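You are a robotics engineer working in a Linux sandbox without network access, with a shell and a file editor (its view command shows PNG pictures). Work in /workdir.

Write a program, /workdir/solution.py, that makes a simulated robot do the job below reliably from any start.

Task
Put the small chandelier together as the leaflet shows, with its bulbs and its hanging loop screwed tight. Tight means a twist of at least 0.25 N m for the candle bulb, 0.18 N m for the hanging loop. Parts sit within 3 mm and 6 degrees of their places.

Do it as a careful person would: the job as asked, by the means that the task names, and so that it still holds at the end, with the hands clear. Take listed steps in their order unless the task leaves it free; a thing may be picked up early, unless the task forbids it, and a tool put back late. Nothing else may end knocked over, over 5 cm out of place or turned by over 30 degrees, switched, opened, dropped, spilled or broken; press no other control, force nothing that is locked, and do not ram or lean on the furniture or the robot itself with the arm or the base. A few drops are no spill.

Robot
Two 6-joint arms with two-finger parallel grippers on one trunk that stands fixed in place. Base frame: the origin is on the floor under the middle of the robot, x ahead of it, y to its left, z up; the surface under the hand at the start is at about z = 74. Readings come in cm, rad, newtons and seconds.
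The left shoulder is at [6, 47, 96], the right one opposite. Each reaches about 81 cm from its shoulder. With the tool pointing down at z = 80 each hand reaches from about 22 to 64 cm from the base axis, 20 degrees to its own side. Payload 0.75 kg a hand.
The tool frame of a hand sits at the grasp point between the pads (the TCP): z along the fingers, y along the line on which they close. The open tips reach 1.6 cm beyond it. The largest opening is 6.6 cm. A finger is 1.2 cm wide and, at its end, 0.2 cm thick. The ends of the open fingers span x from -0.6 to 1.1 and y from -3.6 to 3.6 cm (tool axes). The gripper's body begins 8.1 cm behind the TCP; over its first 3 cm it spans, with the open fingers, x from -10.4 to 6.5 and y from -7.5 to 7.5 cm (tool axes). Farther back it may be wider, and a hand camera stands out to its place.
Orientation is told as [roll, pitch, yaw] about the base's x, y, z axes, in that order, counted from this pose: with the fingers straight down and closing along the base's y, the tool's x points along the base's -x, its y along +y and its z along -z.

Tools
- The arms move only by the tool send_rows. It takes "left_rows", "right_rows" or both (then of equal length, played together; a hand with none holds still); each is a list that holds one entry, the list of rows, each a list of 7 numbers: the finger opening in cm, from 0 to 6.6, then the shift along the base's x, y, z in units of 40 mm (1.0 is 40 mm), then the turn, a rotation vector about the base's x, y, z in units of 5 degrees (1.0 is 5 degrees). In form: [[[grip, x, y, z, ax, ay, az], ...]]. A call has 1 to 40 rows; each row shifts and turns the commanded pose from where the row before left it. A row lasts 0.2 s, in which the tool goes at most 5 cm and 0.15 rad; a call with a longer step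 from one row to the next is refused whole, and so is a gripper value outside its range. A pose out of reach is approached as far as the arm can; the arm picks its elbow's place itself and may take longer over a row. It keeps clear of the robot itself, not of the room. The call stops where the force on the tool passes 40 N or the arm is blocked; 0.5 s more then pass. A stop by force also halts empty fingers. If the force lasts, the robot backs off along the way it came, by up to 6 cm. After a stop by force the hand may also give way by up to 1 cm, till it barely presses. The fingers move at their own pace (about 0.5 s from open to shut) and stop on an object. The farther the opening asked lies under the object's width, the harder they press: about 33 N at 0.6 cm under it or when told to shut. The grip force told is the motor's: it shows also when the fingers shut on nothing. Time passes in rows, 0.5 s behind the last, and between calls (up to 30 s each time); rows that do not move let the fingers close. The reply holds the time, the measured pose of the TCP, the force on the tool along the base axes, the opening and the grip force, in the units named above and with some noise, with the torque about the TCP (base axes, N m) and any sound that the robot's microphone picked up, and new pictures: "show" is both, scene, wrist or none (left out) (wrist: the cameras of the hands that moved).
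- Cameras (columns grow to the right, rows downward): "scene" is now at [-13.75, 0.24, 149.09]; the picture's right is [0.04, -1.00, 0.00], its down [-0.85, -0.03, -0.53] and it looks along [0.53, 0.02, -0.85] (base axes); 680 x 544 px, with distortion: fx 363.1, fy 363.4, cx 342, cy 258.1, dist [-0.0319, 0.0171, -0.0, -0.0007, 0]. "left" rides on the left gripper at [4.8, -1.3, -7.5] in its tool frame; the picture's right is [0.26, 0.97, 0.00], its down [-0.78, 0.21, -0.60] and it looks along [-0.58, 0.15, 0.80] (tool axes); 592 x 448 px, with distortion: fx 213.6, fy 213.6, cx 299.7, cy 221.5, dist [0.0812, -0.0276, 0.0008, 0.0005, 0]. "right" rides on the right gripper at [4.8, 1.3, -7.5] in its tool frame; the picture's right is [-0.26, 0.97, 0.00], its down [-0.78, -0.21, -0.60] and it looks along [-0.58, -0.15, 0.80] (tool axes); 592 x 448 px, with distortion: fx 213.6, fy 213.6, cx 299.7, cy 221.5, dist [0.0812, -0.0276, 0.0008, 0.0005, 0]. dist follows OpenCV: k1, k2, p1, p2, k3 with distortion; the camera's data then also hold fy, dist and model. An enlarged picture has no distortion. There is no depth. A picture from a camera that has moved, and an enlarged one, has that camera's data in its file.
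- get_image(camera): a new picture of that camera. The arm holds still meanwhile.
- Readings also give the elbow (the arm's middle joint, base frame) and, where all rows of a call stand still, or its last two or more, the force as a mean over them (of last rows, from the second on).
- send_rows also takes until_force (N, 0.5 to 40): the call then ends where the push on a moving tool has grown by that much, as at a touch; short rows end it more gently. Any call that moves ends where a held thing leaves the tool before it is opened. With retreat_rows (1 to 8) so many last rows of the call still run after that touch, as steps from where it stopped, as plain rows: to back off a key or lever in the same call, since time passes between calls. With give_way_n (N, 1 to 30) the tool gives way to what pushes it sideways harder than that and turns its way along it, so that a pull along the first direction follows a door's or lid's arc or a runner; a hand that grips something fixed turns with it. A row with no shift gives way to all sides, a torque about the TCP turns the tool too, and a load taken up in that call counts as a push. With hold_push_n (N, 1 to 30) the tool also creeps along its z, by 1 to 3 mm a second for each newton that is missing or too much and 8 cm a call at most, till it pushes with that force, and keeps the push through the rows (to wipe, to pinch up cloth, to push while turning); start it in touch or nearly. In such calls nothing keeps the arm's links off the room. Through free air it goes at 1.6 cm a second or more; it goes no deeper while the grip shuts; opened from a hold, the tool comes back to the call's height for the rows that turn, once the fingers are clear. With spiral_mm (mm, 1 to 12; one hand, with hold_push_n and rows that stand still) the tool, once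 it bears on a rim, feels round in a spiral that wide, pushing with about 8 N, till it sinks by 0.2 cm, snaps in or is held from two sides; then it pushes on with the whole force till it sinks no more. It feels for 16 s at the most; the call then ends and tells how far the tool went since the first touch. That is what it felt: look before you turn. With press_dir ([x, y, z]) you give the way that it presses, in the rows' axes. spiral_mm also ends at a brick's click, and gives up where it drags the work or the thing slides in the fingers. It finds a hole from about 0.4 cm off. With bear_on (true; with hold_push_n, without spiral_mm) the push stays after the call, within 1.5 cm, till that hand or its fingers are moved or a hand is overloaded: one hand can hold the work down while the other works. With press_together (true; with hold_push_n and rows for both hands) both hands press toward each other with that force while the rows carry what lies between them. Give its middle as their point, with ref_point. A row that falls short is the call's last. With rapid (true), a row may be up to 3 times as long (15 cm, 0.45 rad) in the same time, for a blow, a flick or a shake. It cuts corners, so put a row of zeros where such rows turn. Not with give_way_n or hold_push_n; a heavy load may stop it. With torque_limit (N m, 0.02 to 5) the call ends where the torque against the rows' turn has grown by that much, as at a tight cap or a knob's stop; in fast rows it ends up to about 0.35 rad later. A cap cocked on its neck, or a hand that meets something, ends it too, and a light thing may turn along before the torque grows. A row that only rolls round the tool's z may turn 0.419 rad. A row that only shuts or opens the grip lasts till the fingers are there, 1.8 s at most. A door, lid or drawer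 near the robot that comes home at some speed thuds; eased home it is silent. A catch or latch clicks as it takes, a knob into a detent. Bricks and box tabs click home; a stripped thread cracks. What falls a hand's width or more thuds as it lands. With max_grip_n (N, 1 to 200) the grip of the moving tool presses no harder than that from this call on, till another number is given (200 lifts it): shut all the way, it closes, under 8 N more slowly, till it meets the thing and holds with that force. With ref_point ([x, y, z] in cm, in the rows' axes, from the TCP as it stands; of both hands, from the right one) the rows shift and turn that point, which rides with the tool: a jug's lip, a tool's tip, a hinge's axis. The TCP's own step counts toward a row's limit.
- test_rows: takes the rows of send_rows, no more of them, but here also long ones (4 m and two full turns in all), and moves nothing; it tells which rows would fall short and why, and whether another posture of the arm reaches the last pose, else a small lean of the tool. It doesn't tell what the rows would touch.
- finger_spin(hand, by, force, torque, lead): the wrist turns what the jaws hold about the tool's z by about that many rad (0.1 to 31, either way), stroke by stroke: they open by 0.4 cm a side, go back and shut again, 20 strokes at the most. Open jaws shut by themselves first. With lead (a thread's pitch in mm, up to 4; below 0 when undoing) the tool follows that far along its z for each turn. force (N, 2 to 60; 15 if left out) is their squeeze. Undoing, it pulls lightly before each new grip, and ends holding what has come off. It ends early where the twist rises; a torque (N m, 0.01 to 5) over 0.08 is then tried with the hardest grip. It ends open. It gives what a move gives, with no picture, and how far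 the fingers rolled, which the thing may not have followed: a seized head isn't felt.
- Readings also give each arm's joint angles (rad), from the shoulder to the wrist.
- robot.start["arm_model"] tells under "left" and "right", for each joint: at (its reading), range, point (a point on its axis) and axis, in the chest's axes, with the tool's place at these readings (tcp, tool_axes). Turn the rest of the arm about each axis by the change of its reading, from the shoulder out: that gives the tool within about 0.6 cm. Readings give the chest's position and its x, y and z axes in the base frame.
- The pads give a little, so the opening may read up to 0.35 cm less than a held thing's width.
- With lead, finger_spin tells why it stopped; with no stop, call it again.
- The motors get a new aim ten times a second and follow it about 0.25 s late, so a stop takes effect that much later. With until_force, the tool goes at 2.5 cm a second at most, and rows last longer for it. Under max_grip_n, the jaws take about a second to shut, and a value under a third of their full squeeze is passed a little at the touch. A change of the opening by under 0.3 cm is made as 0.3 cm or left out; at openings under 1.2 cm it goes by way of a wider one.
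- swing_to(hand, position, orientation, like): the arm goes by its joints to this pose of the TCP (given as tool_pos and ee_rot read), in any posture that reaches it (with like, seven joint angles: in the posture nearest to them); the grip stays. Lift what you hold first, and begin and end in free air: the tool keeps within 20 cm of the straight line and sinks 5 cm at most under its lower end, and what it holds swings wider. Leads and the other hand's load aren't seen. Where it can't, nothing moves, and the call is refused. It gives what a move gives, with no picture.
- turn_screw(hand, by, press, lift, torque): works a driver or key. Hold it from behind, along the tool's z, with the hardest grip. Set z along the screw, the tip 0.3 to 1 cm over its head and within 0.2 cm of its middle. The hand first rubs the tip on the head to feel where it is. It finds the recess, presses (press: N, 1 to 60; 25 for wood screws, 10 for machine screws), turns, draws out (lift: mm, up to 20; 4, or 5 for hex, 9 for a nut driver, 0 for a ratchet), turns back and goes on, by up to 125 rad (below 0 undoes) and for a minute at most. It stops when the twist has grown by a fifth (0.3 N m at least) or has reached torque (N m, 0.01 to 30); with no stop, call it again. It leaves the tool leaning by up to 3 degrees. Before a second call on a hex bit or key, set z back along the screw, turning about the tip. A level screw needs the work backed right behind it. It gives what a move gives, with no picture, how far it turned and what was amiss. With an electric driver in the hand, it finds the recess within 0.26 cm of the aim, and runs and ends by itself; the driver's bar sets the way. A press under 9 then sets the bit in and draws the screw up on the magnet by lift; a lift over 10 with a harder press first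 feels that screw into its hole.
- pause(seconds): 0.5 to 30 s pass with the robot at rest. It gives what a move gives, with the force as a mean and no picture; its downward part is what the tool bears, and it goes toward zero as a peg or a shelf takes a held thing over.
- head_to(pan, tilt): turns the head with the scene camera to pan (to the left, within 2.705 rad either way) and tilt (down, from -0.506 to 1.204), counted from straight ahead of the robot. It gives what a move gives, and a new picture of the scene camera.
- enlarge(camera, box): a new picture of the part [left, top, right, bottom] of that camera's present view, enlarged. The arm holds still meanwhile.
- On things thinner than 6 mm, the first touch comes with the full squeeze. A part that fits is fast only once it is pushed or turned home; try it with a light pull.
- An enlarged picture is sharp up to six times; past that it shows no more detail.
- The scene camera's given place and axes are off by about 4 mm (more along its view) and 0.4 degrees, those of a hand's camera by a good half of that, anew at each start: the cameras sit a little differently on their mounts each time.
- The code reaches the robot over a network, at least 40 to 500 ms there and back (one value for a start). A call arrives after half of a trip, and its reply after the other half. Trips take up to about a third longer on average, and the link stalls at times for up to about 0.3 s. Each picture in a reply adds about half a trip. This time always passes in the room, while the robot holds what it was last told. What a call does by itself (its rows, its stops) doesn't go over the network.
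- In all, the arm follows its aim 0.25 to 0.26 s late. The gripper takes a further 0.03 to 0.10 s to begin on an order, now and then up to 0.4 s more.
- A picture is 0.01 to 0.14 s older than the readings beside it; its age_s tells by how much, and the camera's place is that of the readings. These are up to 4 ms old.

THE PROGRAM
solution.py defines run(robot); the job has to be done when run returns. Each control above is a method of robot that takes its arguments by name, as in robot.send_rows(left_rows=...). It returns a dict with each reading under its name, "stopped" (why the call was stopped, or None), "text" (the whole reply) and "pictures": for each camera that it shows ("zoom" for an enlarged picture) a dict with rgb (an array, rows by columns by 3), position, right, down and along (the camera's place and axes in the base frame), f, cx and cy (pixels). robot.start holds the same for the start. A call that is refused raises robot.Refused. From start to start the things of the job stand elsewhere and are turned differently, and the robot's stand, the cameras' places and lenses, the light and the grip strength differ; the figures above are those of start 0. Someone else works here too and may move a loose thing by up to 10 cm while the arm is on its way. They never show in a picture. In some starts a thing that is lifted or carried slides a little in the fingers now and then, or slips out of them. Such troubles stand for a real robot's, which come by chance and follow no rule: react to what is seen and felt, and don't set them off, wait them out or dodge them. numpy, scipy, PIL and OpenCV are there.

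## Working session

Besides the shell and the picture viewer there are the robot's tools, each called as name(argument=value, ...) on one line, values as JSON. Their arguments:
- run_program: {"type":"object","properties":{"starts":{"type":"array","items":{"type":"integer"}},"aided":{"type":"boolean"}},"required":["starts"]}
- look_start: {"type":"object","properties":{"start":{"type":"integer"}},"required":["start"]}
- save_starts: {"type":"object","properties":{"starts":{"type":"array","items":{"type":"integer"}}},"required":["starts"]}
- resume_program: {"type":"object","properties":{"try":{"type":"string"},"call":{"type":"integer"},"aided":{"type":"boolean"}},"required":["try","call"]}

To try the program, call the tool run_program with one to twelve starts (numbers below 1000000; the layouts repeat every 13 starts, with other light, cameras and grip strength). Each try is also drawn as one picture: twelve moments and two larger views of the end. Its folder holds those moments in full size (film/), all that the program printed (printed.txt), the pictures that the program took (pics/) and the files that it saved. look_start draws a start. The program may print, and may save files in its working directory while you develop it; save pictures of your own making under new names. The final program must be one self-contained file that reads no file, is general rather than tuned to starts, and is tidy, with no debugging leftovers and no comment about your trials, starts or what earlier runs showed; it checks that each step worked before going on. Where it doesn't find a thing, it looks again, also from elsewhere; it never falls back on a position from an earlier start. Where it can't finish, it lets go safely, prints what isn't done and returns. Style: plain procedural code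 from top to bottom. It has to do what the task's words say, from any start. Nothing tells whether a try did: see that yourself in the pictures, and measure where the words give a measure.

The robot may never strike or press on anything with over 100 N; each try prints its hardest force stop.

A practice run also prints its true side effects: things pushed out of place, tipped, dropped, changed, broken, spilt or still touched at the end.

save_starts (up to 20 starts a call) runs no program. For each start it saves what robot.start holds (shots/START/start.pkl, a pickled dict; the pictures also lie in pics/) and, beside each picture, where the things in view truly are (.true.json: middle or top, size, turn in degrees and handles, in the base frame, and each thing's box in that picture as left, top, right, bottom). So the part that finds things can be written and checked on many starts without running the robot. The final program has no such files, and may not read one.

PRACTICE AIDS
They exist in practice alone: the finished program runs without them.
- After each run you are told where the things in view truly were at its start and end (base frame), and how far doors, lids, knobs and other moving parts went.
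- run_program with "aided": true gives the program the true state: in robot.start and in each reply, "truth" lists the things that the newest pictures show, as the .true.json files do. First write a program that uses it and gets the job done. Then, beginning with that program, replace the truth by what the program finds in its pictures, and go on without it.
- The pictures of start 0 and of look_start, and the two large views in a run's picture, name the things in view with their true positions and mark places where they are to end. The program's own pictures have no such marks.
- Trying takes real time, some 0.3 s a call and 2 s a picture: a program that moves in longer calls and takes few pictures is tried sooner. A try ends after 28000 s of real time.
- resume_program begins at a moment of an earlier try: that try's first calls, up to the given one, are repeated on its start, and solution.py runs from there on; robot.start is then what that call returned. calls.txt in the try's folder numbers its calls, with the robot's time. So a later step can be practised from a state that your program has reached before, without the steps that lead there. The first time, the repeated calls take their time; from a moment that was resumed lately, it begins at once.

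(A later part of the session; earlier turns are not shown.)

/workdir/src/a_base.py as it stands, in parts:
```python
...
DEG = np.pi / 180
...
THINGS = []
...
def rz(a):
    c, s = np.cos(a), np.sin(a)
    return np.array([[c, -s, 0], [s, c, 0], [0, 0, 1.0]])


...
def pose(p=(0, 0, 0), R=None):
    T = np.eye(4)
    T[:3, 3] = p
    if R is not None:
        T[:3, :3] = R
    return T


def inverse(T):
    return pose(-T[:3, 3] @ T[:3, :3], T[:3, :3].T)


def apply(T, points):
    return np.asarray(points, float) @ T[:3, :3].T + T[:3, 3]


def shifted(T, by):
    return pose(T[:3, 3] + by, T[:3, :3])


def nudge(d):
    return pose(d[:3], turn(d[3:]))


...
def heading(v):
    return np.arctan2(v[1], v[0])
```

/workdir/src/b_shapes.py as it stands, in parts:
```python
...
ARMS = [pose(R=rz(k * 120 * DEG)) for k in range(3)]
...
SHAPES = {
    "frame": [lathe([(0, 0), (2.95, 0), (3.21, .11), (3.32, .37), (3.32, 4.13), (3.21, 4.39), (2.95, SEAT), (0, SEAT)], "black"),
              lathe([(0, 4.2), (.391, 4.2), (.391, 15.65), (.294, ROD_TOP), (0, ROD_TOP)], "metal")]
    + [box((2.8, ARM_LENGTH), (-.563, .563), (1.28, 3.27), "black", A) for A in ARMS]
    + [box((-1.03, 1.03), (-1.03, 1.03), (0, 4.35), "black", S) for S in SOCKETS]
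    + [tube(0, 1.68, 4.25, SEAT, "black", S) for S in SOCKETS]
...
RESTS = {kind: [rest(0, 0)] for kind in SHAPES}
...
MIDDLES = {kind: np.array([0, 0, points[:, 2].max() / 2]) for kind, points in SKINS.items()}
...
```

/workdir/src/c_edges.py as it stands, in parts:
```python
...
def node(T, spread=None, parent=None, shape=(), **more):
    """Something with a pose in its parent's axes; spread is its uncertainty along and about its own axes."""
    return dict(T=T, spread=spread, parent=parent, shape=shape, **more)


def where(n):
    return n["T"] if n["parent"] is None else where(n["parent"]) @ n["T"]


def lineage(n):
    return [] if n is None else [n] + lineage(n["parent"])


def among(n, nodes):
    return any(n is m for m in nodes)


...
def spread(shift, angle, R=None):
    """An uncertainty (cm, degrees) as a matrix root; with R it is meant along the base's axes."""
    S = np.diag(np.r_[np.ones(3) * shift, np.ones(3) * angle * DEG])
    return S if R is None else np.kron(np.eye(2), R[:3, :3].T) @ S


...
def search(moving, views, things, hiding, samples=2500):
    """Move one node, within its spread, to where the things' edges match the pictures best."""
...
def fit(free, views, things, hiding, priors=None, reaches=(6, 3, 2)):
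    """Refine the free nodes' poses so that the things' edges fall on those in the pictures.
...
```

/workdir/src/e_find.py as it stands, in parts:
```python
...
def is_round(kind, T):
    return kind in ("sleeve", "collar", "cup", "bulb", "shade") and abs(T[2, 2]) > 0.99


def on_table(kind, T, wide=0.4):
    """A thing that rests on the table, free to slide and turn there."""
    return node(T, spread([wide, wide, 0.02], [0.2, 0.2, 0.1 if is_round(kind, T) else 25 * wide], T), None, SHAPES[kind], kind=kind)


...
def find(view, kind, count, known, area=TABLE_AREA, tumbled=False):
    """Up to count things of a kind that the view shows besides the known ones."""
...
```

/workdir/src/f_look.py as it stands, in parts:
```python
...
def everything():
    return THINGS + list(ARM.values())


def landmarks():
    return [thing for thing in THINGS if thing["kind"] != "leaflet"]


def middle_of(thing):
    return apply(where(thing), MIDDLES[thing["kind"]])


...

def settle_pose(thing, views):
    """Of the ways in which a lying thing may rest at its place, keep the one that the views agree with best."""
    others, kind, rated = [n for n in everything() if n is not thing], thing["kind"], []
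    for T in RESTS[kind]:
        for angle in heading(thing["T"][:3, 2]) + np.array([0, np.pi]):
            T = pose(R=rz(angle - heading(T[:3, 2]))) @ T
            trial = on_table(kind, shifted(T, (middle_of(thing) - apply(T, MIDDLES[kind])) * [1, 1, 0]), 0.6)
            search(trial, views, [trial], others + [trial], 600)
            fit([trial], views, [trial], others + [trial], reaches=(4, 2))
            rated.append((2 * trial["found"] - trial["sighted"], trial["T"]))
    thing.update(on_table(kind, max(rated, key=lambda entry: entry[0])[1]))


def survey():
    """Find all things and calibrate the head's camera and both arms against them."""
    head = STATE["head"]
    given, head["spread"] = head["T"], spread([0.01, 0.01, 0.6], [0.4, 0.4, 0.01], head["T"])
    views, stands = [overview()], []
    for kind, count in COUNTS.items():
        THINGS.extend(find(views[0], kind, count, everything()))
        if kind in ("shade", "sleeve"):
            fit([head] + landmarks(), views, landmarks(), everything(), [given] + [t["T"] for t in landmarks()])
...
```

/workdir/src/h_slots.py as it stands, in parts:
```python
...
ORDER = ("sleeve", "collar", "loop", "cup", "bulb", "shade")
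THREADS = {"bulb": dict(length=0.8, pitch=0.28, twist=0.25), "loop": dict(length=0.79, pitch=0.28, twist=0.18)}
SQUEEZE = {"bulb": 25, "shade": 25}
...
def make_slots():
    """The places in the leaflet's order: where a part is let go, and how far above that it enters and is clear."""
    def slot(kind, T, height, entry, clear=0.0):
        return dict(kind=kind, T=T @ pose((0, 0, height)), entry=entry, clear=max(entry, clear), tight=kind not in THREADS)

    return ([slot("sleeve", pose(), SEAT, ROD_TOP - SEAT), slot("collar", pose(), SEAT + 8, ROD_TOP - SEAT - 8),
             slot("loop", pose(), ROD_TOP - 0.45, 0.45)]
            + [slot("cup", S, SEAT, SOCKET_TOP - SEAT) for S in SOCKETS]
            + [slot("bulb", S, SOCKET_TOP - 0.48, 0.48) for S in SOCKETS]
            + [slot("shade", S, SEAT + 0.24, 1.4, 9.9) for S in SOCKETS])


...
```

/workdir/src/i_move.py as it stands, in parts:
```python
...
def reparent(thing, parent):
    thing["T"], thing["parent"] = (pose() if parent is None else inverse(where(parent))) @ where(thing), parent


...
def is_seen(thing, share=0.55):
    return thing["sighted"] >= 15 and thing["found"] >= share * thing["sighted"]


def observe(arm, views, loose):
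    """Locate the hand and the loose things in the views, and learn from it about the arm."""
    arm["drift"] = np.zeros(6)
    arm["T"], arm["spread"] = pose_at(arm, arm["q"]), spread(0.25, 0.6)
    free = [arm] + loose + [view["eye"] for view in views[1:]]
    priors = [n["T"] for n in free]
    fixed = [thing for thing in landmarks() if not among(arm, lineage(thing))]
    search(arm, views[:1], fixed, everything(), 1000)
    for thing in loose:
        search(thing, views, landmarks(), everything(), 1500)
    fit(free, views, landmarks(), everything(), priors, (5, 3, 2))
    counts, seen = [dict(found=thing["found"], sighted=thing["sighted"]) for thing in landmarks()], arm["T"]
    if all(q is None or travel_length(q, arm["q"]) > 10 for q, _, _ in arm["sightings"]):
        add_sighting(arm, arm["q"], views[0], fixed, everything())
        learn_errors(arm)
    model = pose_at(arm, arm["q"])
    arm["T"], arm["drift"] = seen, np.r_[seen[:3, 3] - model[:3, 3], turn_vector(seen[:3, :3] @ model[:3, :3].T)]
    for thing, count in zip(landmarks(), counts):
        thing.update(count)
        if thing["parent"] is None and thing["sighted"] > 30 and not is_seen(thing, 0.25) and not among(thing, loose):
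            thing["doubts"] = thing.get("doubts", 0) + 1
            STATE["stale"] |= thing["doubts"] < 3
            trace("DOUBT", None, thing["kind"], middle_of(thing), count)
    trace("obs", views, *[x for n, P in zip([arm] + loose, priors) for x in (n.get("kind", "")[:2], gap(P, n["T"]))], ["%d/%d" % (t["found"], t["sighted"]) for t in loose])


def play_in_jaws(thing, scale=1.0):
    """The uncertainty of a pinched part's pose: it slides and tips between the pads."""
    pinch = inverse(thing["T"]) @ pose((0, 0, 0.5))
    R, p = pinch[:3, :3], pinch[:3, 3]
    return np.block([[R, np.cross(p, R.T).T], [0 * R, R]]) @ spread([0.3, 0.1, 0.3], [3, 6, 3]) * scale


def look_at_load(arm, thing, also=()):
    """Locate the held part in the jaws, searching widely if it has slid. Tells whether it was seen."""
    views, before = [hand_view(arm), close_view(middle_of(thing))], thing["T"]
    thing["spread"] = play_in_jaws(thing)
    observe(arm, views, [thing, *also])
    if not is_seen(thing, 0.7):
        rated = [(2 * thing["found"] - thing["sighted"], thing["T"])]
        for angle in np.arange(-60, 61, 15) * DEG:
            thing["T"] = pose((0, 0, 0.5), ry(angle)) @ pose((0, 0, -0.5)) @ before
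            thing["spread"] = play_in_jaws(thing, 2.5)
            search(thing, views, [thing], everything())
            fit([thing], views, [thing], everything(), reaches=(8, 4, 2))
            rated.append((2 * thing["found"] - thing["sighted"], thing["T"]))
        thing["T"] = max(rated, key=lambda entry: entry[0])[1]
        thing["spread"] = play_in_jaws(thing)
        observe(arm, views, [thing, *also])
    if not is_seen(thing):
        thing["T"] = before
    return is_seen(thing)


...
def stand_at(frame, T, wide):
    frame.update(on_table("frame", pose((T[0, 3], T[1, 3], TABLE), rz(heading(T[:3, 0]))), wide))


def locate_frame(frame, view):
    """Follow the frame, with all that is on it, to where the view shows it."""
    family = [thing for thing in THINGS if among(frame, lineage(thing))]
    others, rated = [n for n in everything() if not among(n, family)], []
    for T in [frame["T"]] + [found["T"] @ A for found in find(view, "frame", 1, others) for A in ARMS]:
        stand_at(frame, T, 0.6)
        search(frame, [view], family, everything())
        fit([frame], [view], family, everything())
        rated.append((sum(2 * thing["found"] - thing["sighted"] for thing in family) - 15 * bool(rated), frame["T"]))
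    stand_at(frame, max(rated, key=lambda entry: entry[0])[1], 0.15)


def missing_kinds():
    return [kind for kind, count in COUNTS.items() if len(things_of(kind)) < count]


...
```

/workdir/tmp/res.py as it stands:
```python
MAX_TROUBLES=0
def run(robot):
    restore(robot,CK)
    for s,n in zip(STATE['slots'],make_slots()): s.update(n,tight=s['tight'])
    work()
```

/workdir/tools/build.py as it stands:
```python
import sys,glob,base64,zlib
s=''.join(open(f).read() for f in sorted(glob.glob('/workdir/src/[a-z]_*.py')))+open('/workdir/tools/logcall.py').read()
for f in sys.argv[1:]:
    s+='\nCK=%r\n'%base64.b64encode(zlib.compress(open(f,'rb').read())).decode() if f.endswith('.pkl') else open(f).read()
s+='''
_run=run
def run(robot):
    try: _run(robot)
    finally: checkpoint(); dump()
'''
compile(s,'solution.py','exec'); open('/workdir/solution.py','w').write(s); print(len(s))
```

View /workdir/tmp/a.png

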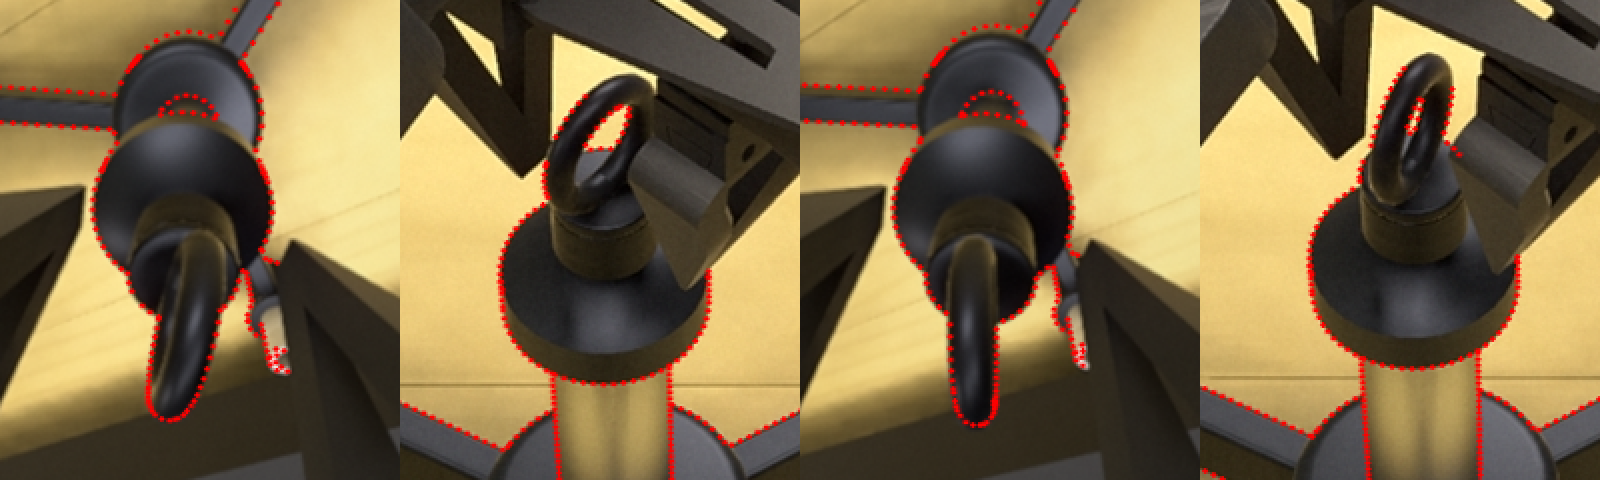

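```bash
cd /workdir && python - <<'E'
s=open('src/f_look.py').read()
a=s.index('def settle_pose('); b=s.index('def survey(')
s=s[:a]+'''def family_of(thing):
    return [other for other in THINGS if among(thing, lineage(other))]


def refit(thing, views, starts):
    """Fit a thing, with all that is on it, from each of several poses and keep what the views agree with best."""
    family, rated = family_of(thing), []
    for T in [thing["T"], *starts]:
        for searching in (False, True):
            thing["T"] = T
            if thing.get("level"):
                thing["spread"] = on_table(thing["kind"], T, 0.6)["spread"]
            if searching:
                search(thing, views, family, everything(), 800)
            fit([thing], views, family, everything(), [T], (4, 2) if searching else (8, 4, 2))
            rated.append((sum(2 * t["found"] - t["sighted"] for t in family) * (1 if len(rated) < 2 else 0.97), thing["T"]))
    thing["T"] = max(rated, key=lambda entry: entry[0])[1]
    if thing.get("level"):
        thing["spread"] = on_table(thing["kind"], thing["T"])["spread"]


def settle_pose(thing, views):
    """Of the ways in which a lying thing may rest at its place, keep the one that the views agree with best."""
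    rests = [pose(R=rz(heading(thing["T"][:3, 2]) + flip)) @ T for T in RESTS[thing["kind"]] for flip in (0, np.pi)]
    refit(thing, views, [shifted(T, (middle_of(thing) - apply(T, MIDDLES[thing["kind"]])) * [1, 1, 0]) for T in rests])


'''+s[b:]
open('src/f_look.py','w').write(s)
s=open('src/e_find.py').read()
s=s.replace('''    return node(T, spread([wide, wide, 0.02], [0.2, 0.2, 0.1 if is_round(kind, T) else 25 * wide], T), None, SHAPES[kind], kind=kind)''','''    play = spread([wide, wide, 0.02], [0.2, 0.2, 0.1 if is_round(kind, T) else 25 * wide], T)
    return node(T, play, None, SHAPES[kind], kind=kind, level=True)''')
open('src/e_find.py','w').write(s)
s=open('src/i_move.py').read()
s=s.replace('''    thing["T"], thing["parent"] = (pose() if parent is None else inverse(where(parent))) @ where(thing), parent
''','''    thing.update(T=(pose() if parent is None else inverse(where(parent))) @ where(thing), parent=parent, level=False)
''')
s=s.replace('''    for thing in loose:
        search(thing, views, landmarks(), everything(), 1500)
    fit(free, views, landmarks(), everything(), priors, (5, 3, 2))
''','''    for thing in loose:
        search(thing, views, family_of(thing), everything(), 1500)
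    fit(free, views, landmarks(), everything(), priors, (5, 3, 2))
    for thing, prior in zip(loose, priors[1:]):
        if not is_seen(thing, 0.75):
            scatter = np.random.default_rng(0).normal(size=(7, 6)) * np.linspace(0, 1.5, 7)[:, None]
            refit(thing, views, [prior @ nudge(thing["spread"] @ d) for d in scatter])
            fit(free, views, landmarks(), everything(), priors, (3, 2))
''')
a=s.index('        rated = [(2 * thing["found"] - thing["sighted"], thing["T"])]'); b=s.index('        thing["spread"] = play_in_jaws(thing)\n        observe')
s=s[:a]+'''        thing["spread"] = play_in_jaws(thing, 2.5)
        tips = [turned(angle * DEG) for turned in (ry, rz) for angle in (-60, -40, -20, 0, 20, 40, 60)]
        refit(thing, views, [pose((0, 0, 0.5), R) @ pose((0, 0, -0.5)) @ before for R in tips])
'''+s[b:]
a=s.index('    family = [thing for thing in THINGS if among(frame, lineage(thing))]'); b=s.index('def missing_kinds')
s=s[:a]+'''    others = [n for n in everything() if not among(frame, lineage(n))]
    refit(frame, [view], [found["T"] @ A for found in find(view, "frame", 1, others) for A in ARMS])
    stand_at(frame, frame["T"], 0.15)


'''+s[b:]
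open('src/i_move.py','w').write(s)
s=open('src/h_slots.py').read()
s=s.replace('ROD_TOP - 0.45, 0.45)','ROD_TOP - 0.6, 0.6)').replace('length=0.79, pitch=0.28','length=0.64, pitch=0.2')
open('src/h_slots.py','w').write(s)
E
python tools/build.py runs/018_start2/ck0150.pkl tmp/res.py
```

```text
122546
```

resume_program(try="018_start2", call=150)

```text
start 2: the program ran to its end; ended at 572 s after 217 calls; force stops 1, the hardest at 70 N; side effects: none; picture: runs/021_start2/film.png
truly, at the start (base frame, cm): chandelier frame middle [39.4, 3.0, 81.9], turned -127.0 degrees; shade cup middle [61.3, 21.5, 74.8], turned 87.0 degrees; opal shade middle [74.3, 39.4, 78.9], turned 126.0 degrees; shade cup middle [43.4, 29.1, 74.8], turned 63.0 degrees; opal shade middle [56.2, 33.9, 78.9], turned 32.0 degrees; shade cup middle [62.9, 9.6, 74.8], turned -96.0 degrees; opal shade middle [36.8, 42.3, 78.9], turned -3.0 degrees; stem sleeve middle [37.9, -27.1, 78.0], turned -2.0 degrees; stem collar middle [56.4, -40.1, 75.0], turned 103.0 degrees; candle bulb middle [33.0, -19.1, 75.6], turned 84.0 degrees; candle bulb middle [62.8, -5.4, 75.6], turned 95.0 degrees; candle bulb middle [53.9, -28.6, 75.6], turned 58.0 degrees; hanging loop middle [39.7, -35.9, 74.9], turned -175.0 degrees; bulb block middle [48.5, -19.5, 75.1], turned 0.0 degrees
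truly, at the end (base frame, cm): chandelier frame middle [36.8, 0.5, 81.9], turned -153.0 degrees; shade cup middle [61.6, 21.6, 74.8], turned 91.0 degrees; opal shade middle [74.3, 39.4, 78.9], turned 126.0 degrees; shade cup middle [40.8, -7.3, 79.4], turned -30.0 degrees; opal shade middle [56.2, 33.9, 78.9], turned 32.0 degrees; shade cup middle [62.9, 9.6, 74.8], turned -96.0 degrees; opal shade middle [36.8, 42.3, 78.9], turned -3.0 degrees; stem sleeve middle [35.5, 3.2, 82.6], turned 149.0 degrees; stem collar middle [35.5, 3.2, 87.6], turned 158.0 degrees; candle bulb middle [33.1, -19.1, 75.6], turned 84.0 degrees; candle bulb middle [46.3, -51.7, 75.6], turned 95.0 degrees; candle bulb middle [53.9, -28.6, 75.6], turned 58.0 degrees; hanging loop middle [35.4, 3.2, 91.2], turned 72.0 degrees
 cu [-0.00 -0.01 0.01|-0.7 0.2 0.0] fr [0.01 0.00 0.00|-0.2 -0.1 0.0] ['99/112', '264/274']
#301   in 4 [-0.    0.39  0.72] 0.76
#302   in 5 [-0.1   0.21  0.35] 0.53
#303   in 6 [-0.07  0.11  0.18] 0.40
#304   in 7 [0.03 0.31 0.49] 0.07
#305   in 8 [ 0.18 -0.11  0.43] 0.59
#306   in 9 [ 0.02 -0.    0.18] 0.60
#307   in 10 [0.22 0.02 0.29] 0.10
#308   in 11 [ 0.01 -0.02  0.48] 0.52
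#309   in 12 [0.21 0.28 0.66] 0.86
#310   in 13 [-0.19 -0.13  0.14] 0.46
#311   in 14 [ 0.4  -0.07  0.6 ] 0.22
#312   in 15 [0.04 0.05 0.28] 0.55
#313   in 16 [0.28 0.49 0.44] 0.92
#314   in 17 [0.04 0.37 0.23] 0.56
#315   in 18 [-0.31  0.1   0.15] 0.48
#316   in 19 [-0.03  0.65  0.29] 0.35
#317   in 20 [-0.03  0.36  0.33] 0.12
#318   in 21 [0.17 0.1  0.65] 0.52
#319   in 22 [0.03 0.57 0.27] 0.57
#320   in 23 [-0.25  0.16  0.18] 0.52
#321   in 24 [-0.2   0.13  0.17] 0.55
#322   in 25 [-0.07 -0.27  0.09] 0.10
#323   in 26 [ 0.21 -0.25  0.33] 0.50
#324   in 27 [ 0.3  -0.34  0.75] 0.12
#325   in 28 [ 0.2  -0.17  0.75] 0.36
#326   in 29 [0.36 0.36 0.86] 0.57
#327   in 30 [ 0.42 -0.    1.17] 0.42
#328   in 31 [ 0.51 -0.01  1.19] 1.10
#332 obs  [0.01 -0.03 0.03|-0.1 -0.3 -0.1] cu [0.01 0.01 -0.01|-0.8 0.6 0.0] fr [-0.00 0.00 0.00|-0.2 -0.0 -0.0] ['93/113', '272/285']
#348   in 16 [-0.09  0.06 -0.32] 0.15
#349 down 0 [-0.01  0.13  0.16] 0.02 0.50
#355 obs  [-0.03 -0.07 0.05|-0.1 -0.2 -0.0] cu [0.06 0.04 -0.17|-4.1 0.9 -0.0] fr [-0.01 -0.00 0.01|-0.1 -0.0 0.0] ['98/104', '296/326']
#355 RESULT cup [0.03 0.13 0.02] 3.50
#355 CARRY cup left [61.67 21.42 74.81] -> [41.92 12.75 78.59] lean 20.00 0.00
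#357 obs  [0.25 0.12 0.26|0.3 -0.6 0.0] cu [-0.01 -0.07 0.00|0.0 0.0 0.0] ['80/80']
#363 send_rows STOPPED stopped in row 1 (left hand): the force on the tool passed its limit at 70 N (the readings are from after the stop); the commanded pose is now the measured one stops so far: 1, the hardest at 70 N | stopped in row 1 (left hand): the force on the tool passed its limit at 70 N (the readings are from after the stop); the commanded pose is now the measured one
Trouble: stopped in row 1 (left hand): the force on the tool passed its limit at 70 N (the readings are from after the stop); the commanded pose is now the measured one
#364 send_rows   stops so far: 1, the hardest at 70 N
#365 send_rows   stops so far: 1, the hardest at 70 N
#366 send_rows   stops so far: 1, the hardest at 70 N
#367 swing_to   stops so far: 1, the hardest at 70 N
Not done: cup, cup, bulb, bulb, bulb, shade, shade, shade
```

```bash
cd /workdir && wc -l src/*.py tools/*.py && cat src/a_base.py src/d_arm.py
```

```text
   91 src/a_base.py
  111 src/b_shapes.py
  298 src/c_edges.py
  167 src/d_arm.py
  152 src/e_find.py
  146 src/f_look.py
  316 src/g_plan.py
   40 src/h_slots.py
  462 src/i_move.py
   86 src/j_job.py
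   60 src/k_run.py
   11 tools/build.py
   35 tools/dev.py
    3 tools/env.py
    6 tools/log.py
   38 tools/logcall.py
   11 tools/mont.py
 2033 total
from functools import partial

import cv2
import numpy as np
from scipy.optimize import least_squares
from scipy.sparse.csgraph import dijkstra
from scipy.spatial import ConvexHull, cKDTree
from scipy.spatial.transform import Rotation

TABLE = 74.0
HANDS = ("left", "right")
SIDE = {"left": 1.0, "right": -1.0}
OTHER = {"left": "right", "right": "left"}
UP = np.array([0.0, 0.0, 1.0])
DOWN = np.diag([-1.0, 1.0, -1.0])
DEG = np.pi / 180

STATE = {}
ARM = {}
THINGS = []


# ---------------------------------------------------------------- poses

def rx(a):
    c, s = np.cos(a), np.sin(a)
    return np.array([[1.0, 0, 0], [0, c, -s], [0, s, c]])


def ry(a):
    c, s = np.cos(a), np.sin(a)
    return np.array([[c, 0, s], [0, 1.0, 0], [-s, 0, c]])


def rz(a):
    c, s = np.cos(a), np.sin(a)
    return np.array([[c, -s, 0], [s, c, 0], [0, 0, 1.0]])


def turn(vector):
    return cv2.Rodrigues(np.array(vector, float))[0]


def turn_vector(R):
    return Rotation.from_matrix(R).as_rotvec()


def pose(p=(0, 0, 0), R=None):
    T = np.eye(4)
    T[:3, 3] = p
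    if R is not None:
        T[:3, :3] = R
    return T


def inverse(T):
    return pose(-T[:3, 3] @ T[:3, :3], T[:3, :3].T)


def apply(T, points):
    return np.asarray(points, float) @ T[:3, :3].T + T[:3, 3]


def shifted(T, by):
    return pose(T[:3, 3] + by, T[:3, :3])


def nudge(d):
    return pose(d[:3], turn(d[3:]))


def gap(A, B):
    """The shift and turn, in A's axes, that lead from pose A to pose B."""
    D = inverse(A) @ B
    return np.r_[D[:3, 3], turn_vector(D[:3, :3])]


def norm(v):
    return np.linalg.norm(v, axis=-1)


def unit(v):
    return v / np.maximum(norm(v), 1e-9)[..., None]


def wrap(a):
    return (a + np.pi) % (2 * np.pi) - np.pi


def heading(v):
    return np.arctan2(v[1], v[0])


# ---------------------------------------------------------------- the arms

UPPER_ARM, FOREARM, HAND_LENGTH, ARM_BEND = 30.585, 30.0, 19.98, 0.19595
JOINT_LOW = np.array([-2.2, -1.5, 0.48, -2.7, 0.14, -2.9])
JOINT_HIGH = np.array([2.2, 1.22, 2.6, 2.7, 2.1, 2.9])
PARKED = {hand: pose((26, 49 * SIDE[hand], 104), DOWN) for hand in HANDS}
LEVERS = np.array([55, 55, 35, 18, 20, 9])
LINK_WEIGHTS = np.array([0.088, 0.069, 0.074])
SAG = np.array([0, 3, 3, 9, 8, 0]) / 1000
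FRICTION = np.array([2.7, 2, 4, 2.7, 3.3, 3.5]) / 1000
LOAD_FRICTION = np.array([0, 1.9, 1.3, 0, 0, 0]) / 1000


def shoulder(hand):
    return np.array([6.0, 47.0 * SIDE[hand], 96.0])


def chain(hand, q):
    """The tool's pose at joint angles q, and each joint's place and axis."""
    S, A = shoulder(hand), rz(q[0])
    E = S + UPPER_ARM * (A @ ry(q[1] + ARM_BEND))[:, 2]
    B = A @ ry(q[1] + q[2])
    W = E + FOREARM * B[:, 2]
    C = B @ rz(q[3])
    R = C @ ry(q[4]) @ rz(q[5])
    axes = np.array([UP, A[:, 1], A[:, 1], B[:, 2], C[:, 1], R[:, 2]])
    return pose(W + HAND_LENGTH * R[:, 2], R), np.array([S, S, E, W, W, W]), axes


def joints_for(hand, T):
    """Joint angles for a pose of the tool, with the elbow up and the wrist bent forward."""
    W = T[:3, 3] - HAND_LENGTH * T[:3, 2] - shoulder(hand)
    bend = np.arccos(np.clip((W @ W - UPPER_ARM ** 2 - FOREARM ** 2) / (2 * UPPER_ARM * FOREARM), -1, 1))
    lift = np.arctan2(np.hypot(W[0], W[1]), W[2]) - np.arctan2(FOREARM * np.sin(bend), UPPER_ARM + FOREARM * np.cos(bend))
    M = (rz(heading(W)) @ ry(lift + bend)).T @ T[:3, :3]
    return np.array([heading(W), lift - ARM_BEND, bend + ARM_BEND,
                     np.arctan2(M[1, 2], M[0, 2]), np.arccos(np.clip(M[2, 2], -1, 1)), np.arctan2(M[2, 1], -M[2, 0])])


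def read_pose(reply, hand):
    return pose(reply[hand + "_tool_pos"], Rotation.from_euler("xyz", reply[hand + "_ee_rot"]).as_matrix() @ DOWN)


def corrected_base(hand, error):
    return pose(shoulder(hand)) @ nudge(error[6:12]) @ pose(-shoulder(hand))


def pose_at(arm, q):
    """Where the tool truly is when the joints read q."""
    T = corrected_base(arm["hand"], arm["error"]) @ chain(arm["hand"], q + arm["error"][:6])[0]
    return pose(T[:3, 3] + arm["drift"][:3], turn(arm["drift"][3:]) @ T[:3, :3])


def joints_to(arm, T):
    """The joint readings that truly put the tool at T."""
    T = pose(T[:3, 3] - arm["drift"][:3], turn(-arm["drift"][3:]) @ T[:3, :3])
    return joints_for(arm["hand"], inverse(corrected_base(arm["hand"], arm["error"])) @ T) - arm["error"][:6]


def within_range(q, spare=0.0):
    return bool(np.all(q >= JOINT_LOW + spare) and np.all(q <= JOINT_HIGH - spare))


def arm_shape(hand, q, width):
    fingers = [dict(s, T=pose((0, side * width / 2, 0))) for side in (1, -1) for s in FINGERS[side]]
    elbow = pose((0, 0, -HAND_LENGTH), rz(-q[5]) @ ry(-q[4])) @ pose((0, 0, -FOREARM))
    return fingers + PALM + [LENS[hand], dict(FOREARM_SHAPE, T=elbow)]


def lag_band(arm, q):
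    """How far the joints' aim must lie from q while they turn down and while they turn up."""
    T, places, axes = chain(arm["hand"], q)
    masses = np.array([(places[1] + places[2]) / 2, (places[2] + places[3]) / 2, apply(T, [-1, 0, -11])])
    load = np.array([np.cross(masses[k:] - places[j], -UP) @ axes[j] @ LINK_WEIGHTS[k:]
                     for j, k in enumerate((0, 0, 1, 2, 2, 2))])
    return -SAG * load + np.outer([-1, 1], FRICTION + LOAD_FRICTION * np.abs(load)) + arm["lag"]


def note(reply):
    """Take over the readings of a reply."""
    for hand, arm in ARM.items():
        if hand + "_tool_pos" in reply:
            arm["q"], arm["width"] = joints_for(hand, read_pose(reply, hand)), reply[hand + "_grip_width"]
            arm["T"], arm["shape"] = pose_at(arm, arm["q"]), arm_shape(hand, arm["q"], arm["width"])
            arm["torque"] = np.array(reply[hand + "_wrist_torque"])
    return reply


def call(control, **arguments):
    return note(getattr(STATE["robot"], control)(**arguments))


def send(arm, aims, **options):
    """Play rows that lead the arm's aim through the given poses."""
    rows, at = [], arm["aim"]
    for T in aims:
        shift, rotation = T[:3, 3] - at[:3, 3], turn_vector(T[:3, :3] @ at[:3, :3].T)
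        parts = int(max(norm(shift) / 4.9, norm(rotation) / 0.148)) + 1
        rows += [np.r_[arm["grip"], shift / 4 / parts, rotation / (5 * DEG) / parts].tolist()] * parts
        at = T
    for first in range(0, len(rows), 40):
        reply = call("send_rows", **{arm["hand"] + "_rows": [rows[first:first + 40]]}, **options)
        if reply["stopped"]:
            at = chain(arm["hand"], arm["q"] + lag_band(arm, arm["q"]).mean(0))[0]
            break
    arm["aim"] = at
    return reply


def drive(arm, way, pace=3.5, free=True, **options):
    """Move through joint angles at up to pace cm a row, aiming ahead by what sag and friction take."""
    hand = arm["hand"]
    way = np.array([arm["q"], *way])
    fine = np.vstack([way[:1]] + [np.linspace(a, b, 7)[1:] for a, b in zip(way, way[1:])])
    poses = [chain(hand, q)[0] for q in fine]
    steps = np.array([gap(A, B) for A, B in zip(poses, poses[1:])])
    clock = np.r_[0, np.cumsum(np.maximum(norm(steps[:, :3]) / pace, norm(steps[:, 3:]) / 0.135) + 1e-9)]
    easing = [0.2, 0.7] if clock[-1] > 2 and pace > 1 else []
    first = max(easing, default=0)
    middle = np.linspace(first, clock[-1] - first, int(np.ceil(clock[-1] - 2 * first)) + 1)[1:]
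    ticks = np.r_[easing, middle, [clock[-1] - 0.2, clock[-1]] if easing else []]
    lag, last, aims = joints_for(hand, arm["aim"]) - arm["q"], arm["q"], []
    for q in np.array([np.interp(ticks, clock, joint) for joint in fine.T]).T:
        band, turning = lag_band(arm, q), np.abs(q - last) > 0.0004
        lag = np.where(turning, np.where(q > last, band[1], band[0]), lag)
        last = np.where(turning, q, last)
        aims.append(chain(hand, q + lag)[0])
    reply = send(arm, aims, **options)
    if free and not reply["stopped"]:
        rising = lag > band.mean(0)
        learnt = np.clip(way[-1] - arm["q"], -0.02, 0.02) * np.where([~rising, rising], 0.6, 0.3)
        arm["lag"] = np.clip(arm["lag"] + learnt, -0.15, 0.15)
    return reply


def swing(arm, T):
    call("swing_to", hand=arm["hand"], position=T[:3, 3].tolist(),
         orientation=Rotation.from_matrix(T[:3, :3] @ DOWN).as_euler("xyz").tolist())
    arm["aim"] = T


def camera_pose(picture):
    u, _, v = np.linalg.svd(np.array([picture["right"], picture["down"], picture["along"]], float).T)
    return pose(picture["position"], u @ v)


def lens_of(picture):
    return picture["f"], np.array([picture["cx"], picture["cy"]]), np.array(np.shape(picture["rgb"])[1::-1], float)


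def wake(robot):
    """Set up the state from the start's readings and take the arms out of the head camera's view."""
    STATE.clear()
    THINGS.clear()
    STATE["robot"] = robot
    for hand in HANDS:
        picture, T = robot.start["pictures"][hand], read_pose(robot.start, hand)
        arm = ARM[hand] = node(T, spread(0.7, 3), hand=hand, aim=T, grip=OPEN, error=np.zeros(18), drift=np.zeros(6),
                               lag=np.zeros((2, 6)), sightings=[], mount=inverse(T) @ camera_pose(picture))
        arm["eye"] = node(arm["mount"], spread([0.25, 0.25, 0.4], 0.3), arm, name=hand, lens=lens_of(picture))
    note(robot.start)
    for hand, arm in ARM.items():
        swing(arm, PARKED[hand])
    picture = call("head_to", pan=0.0, tilt=0.9)["pictures"]["scene"]
    STATE["head"] = node(camera_pose(picture), spread([0.4, 0.4, 0.7], 0.5), name="scene", lens=lens_of(picture))
```

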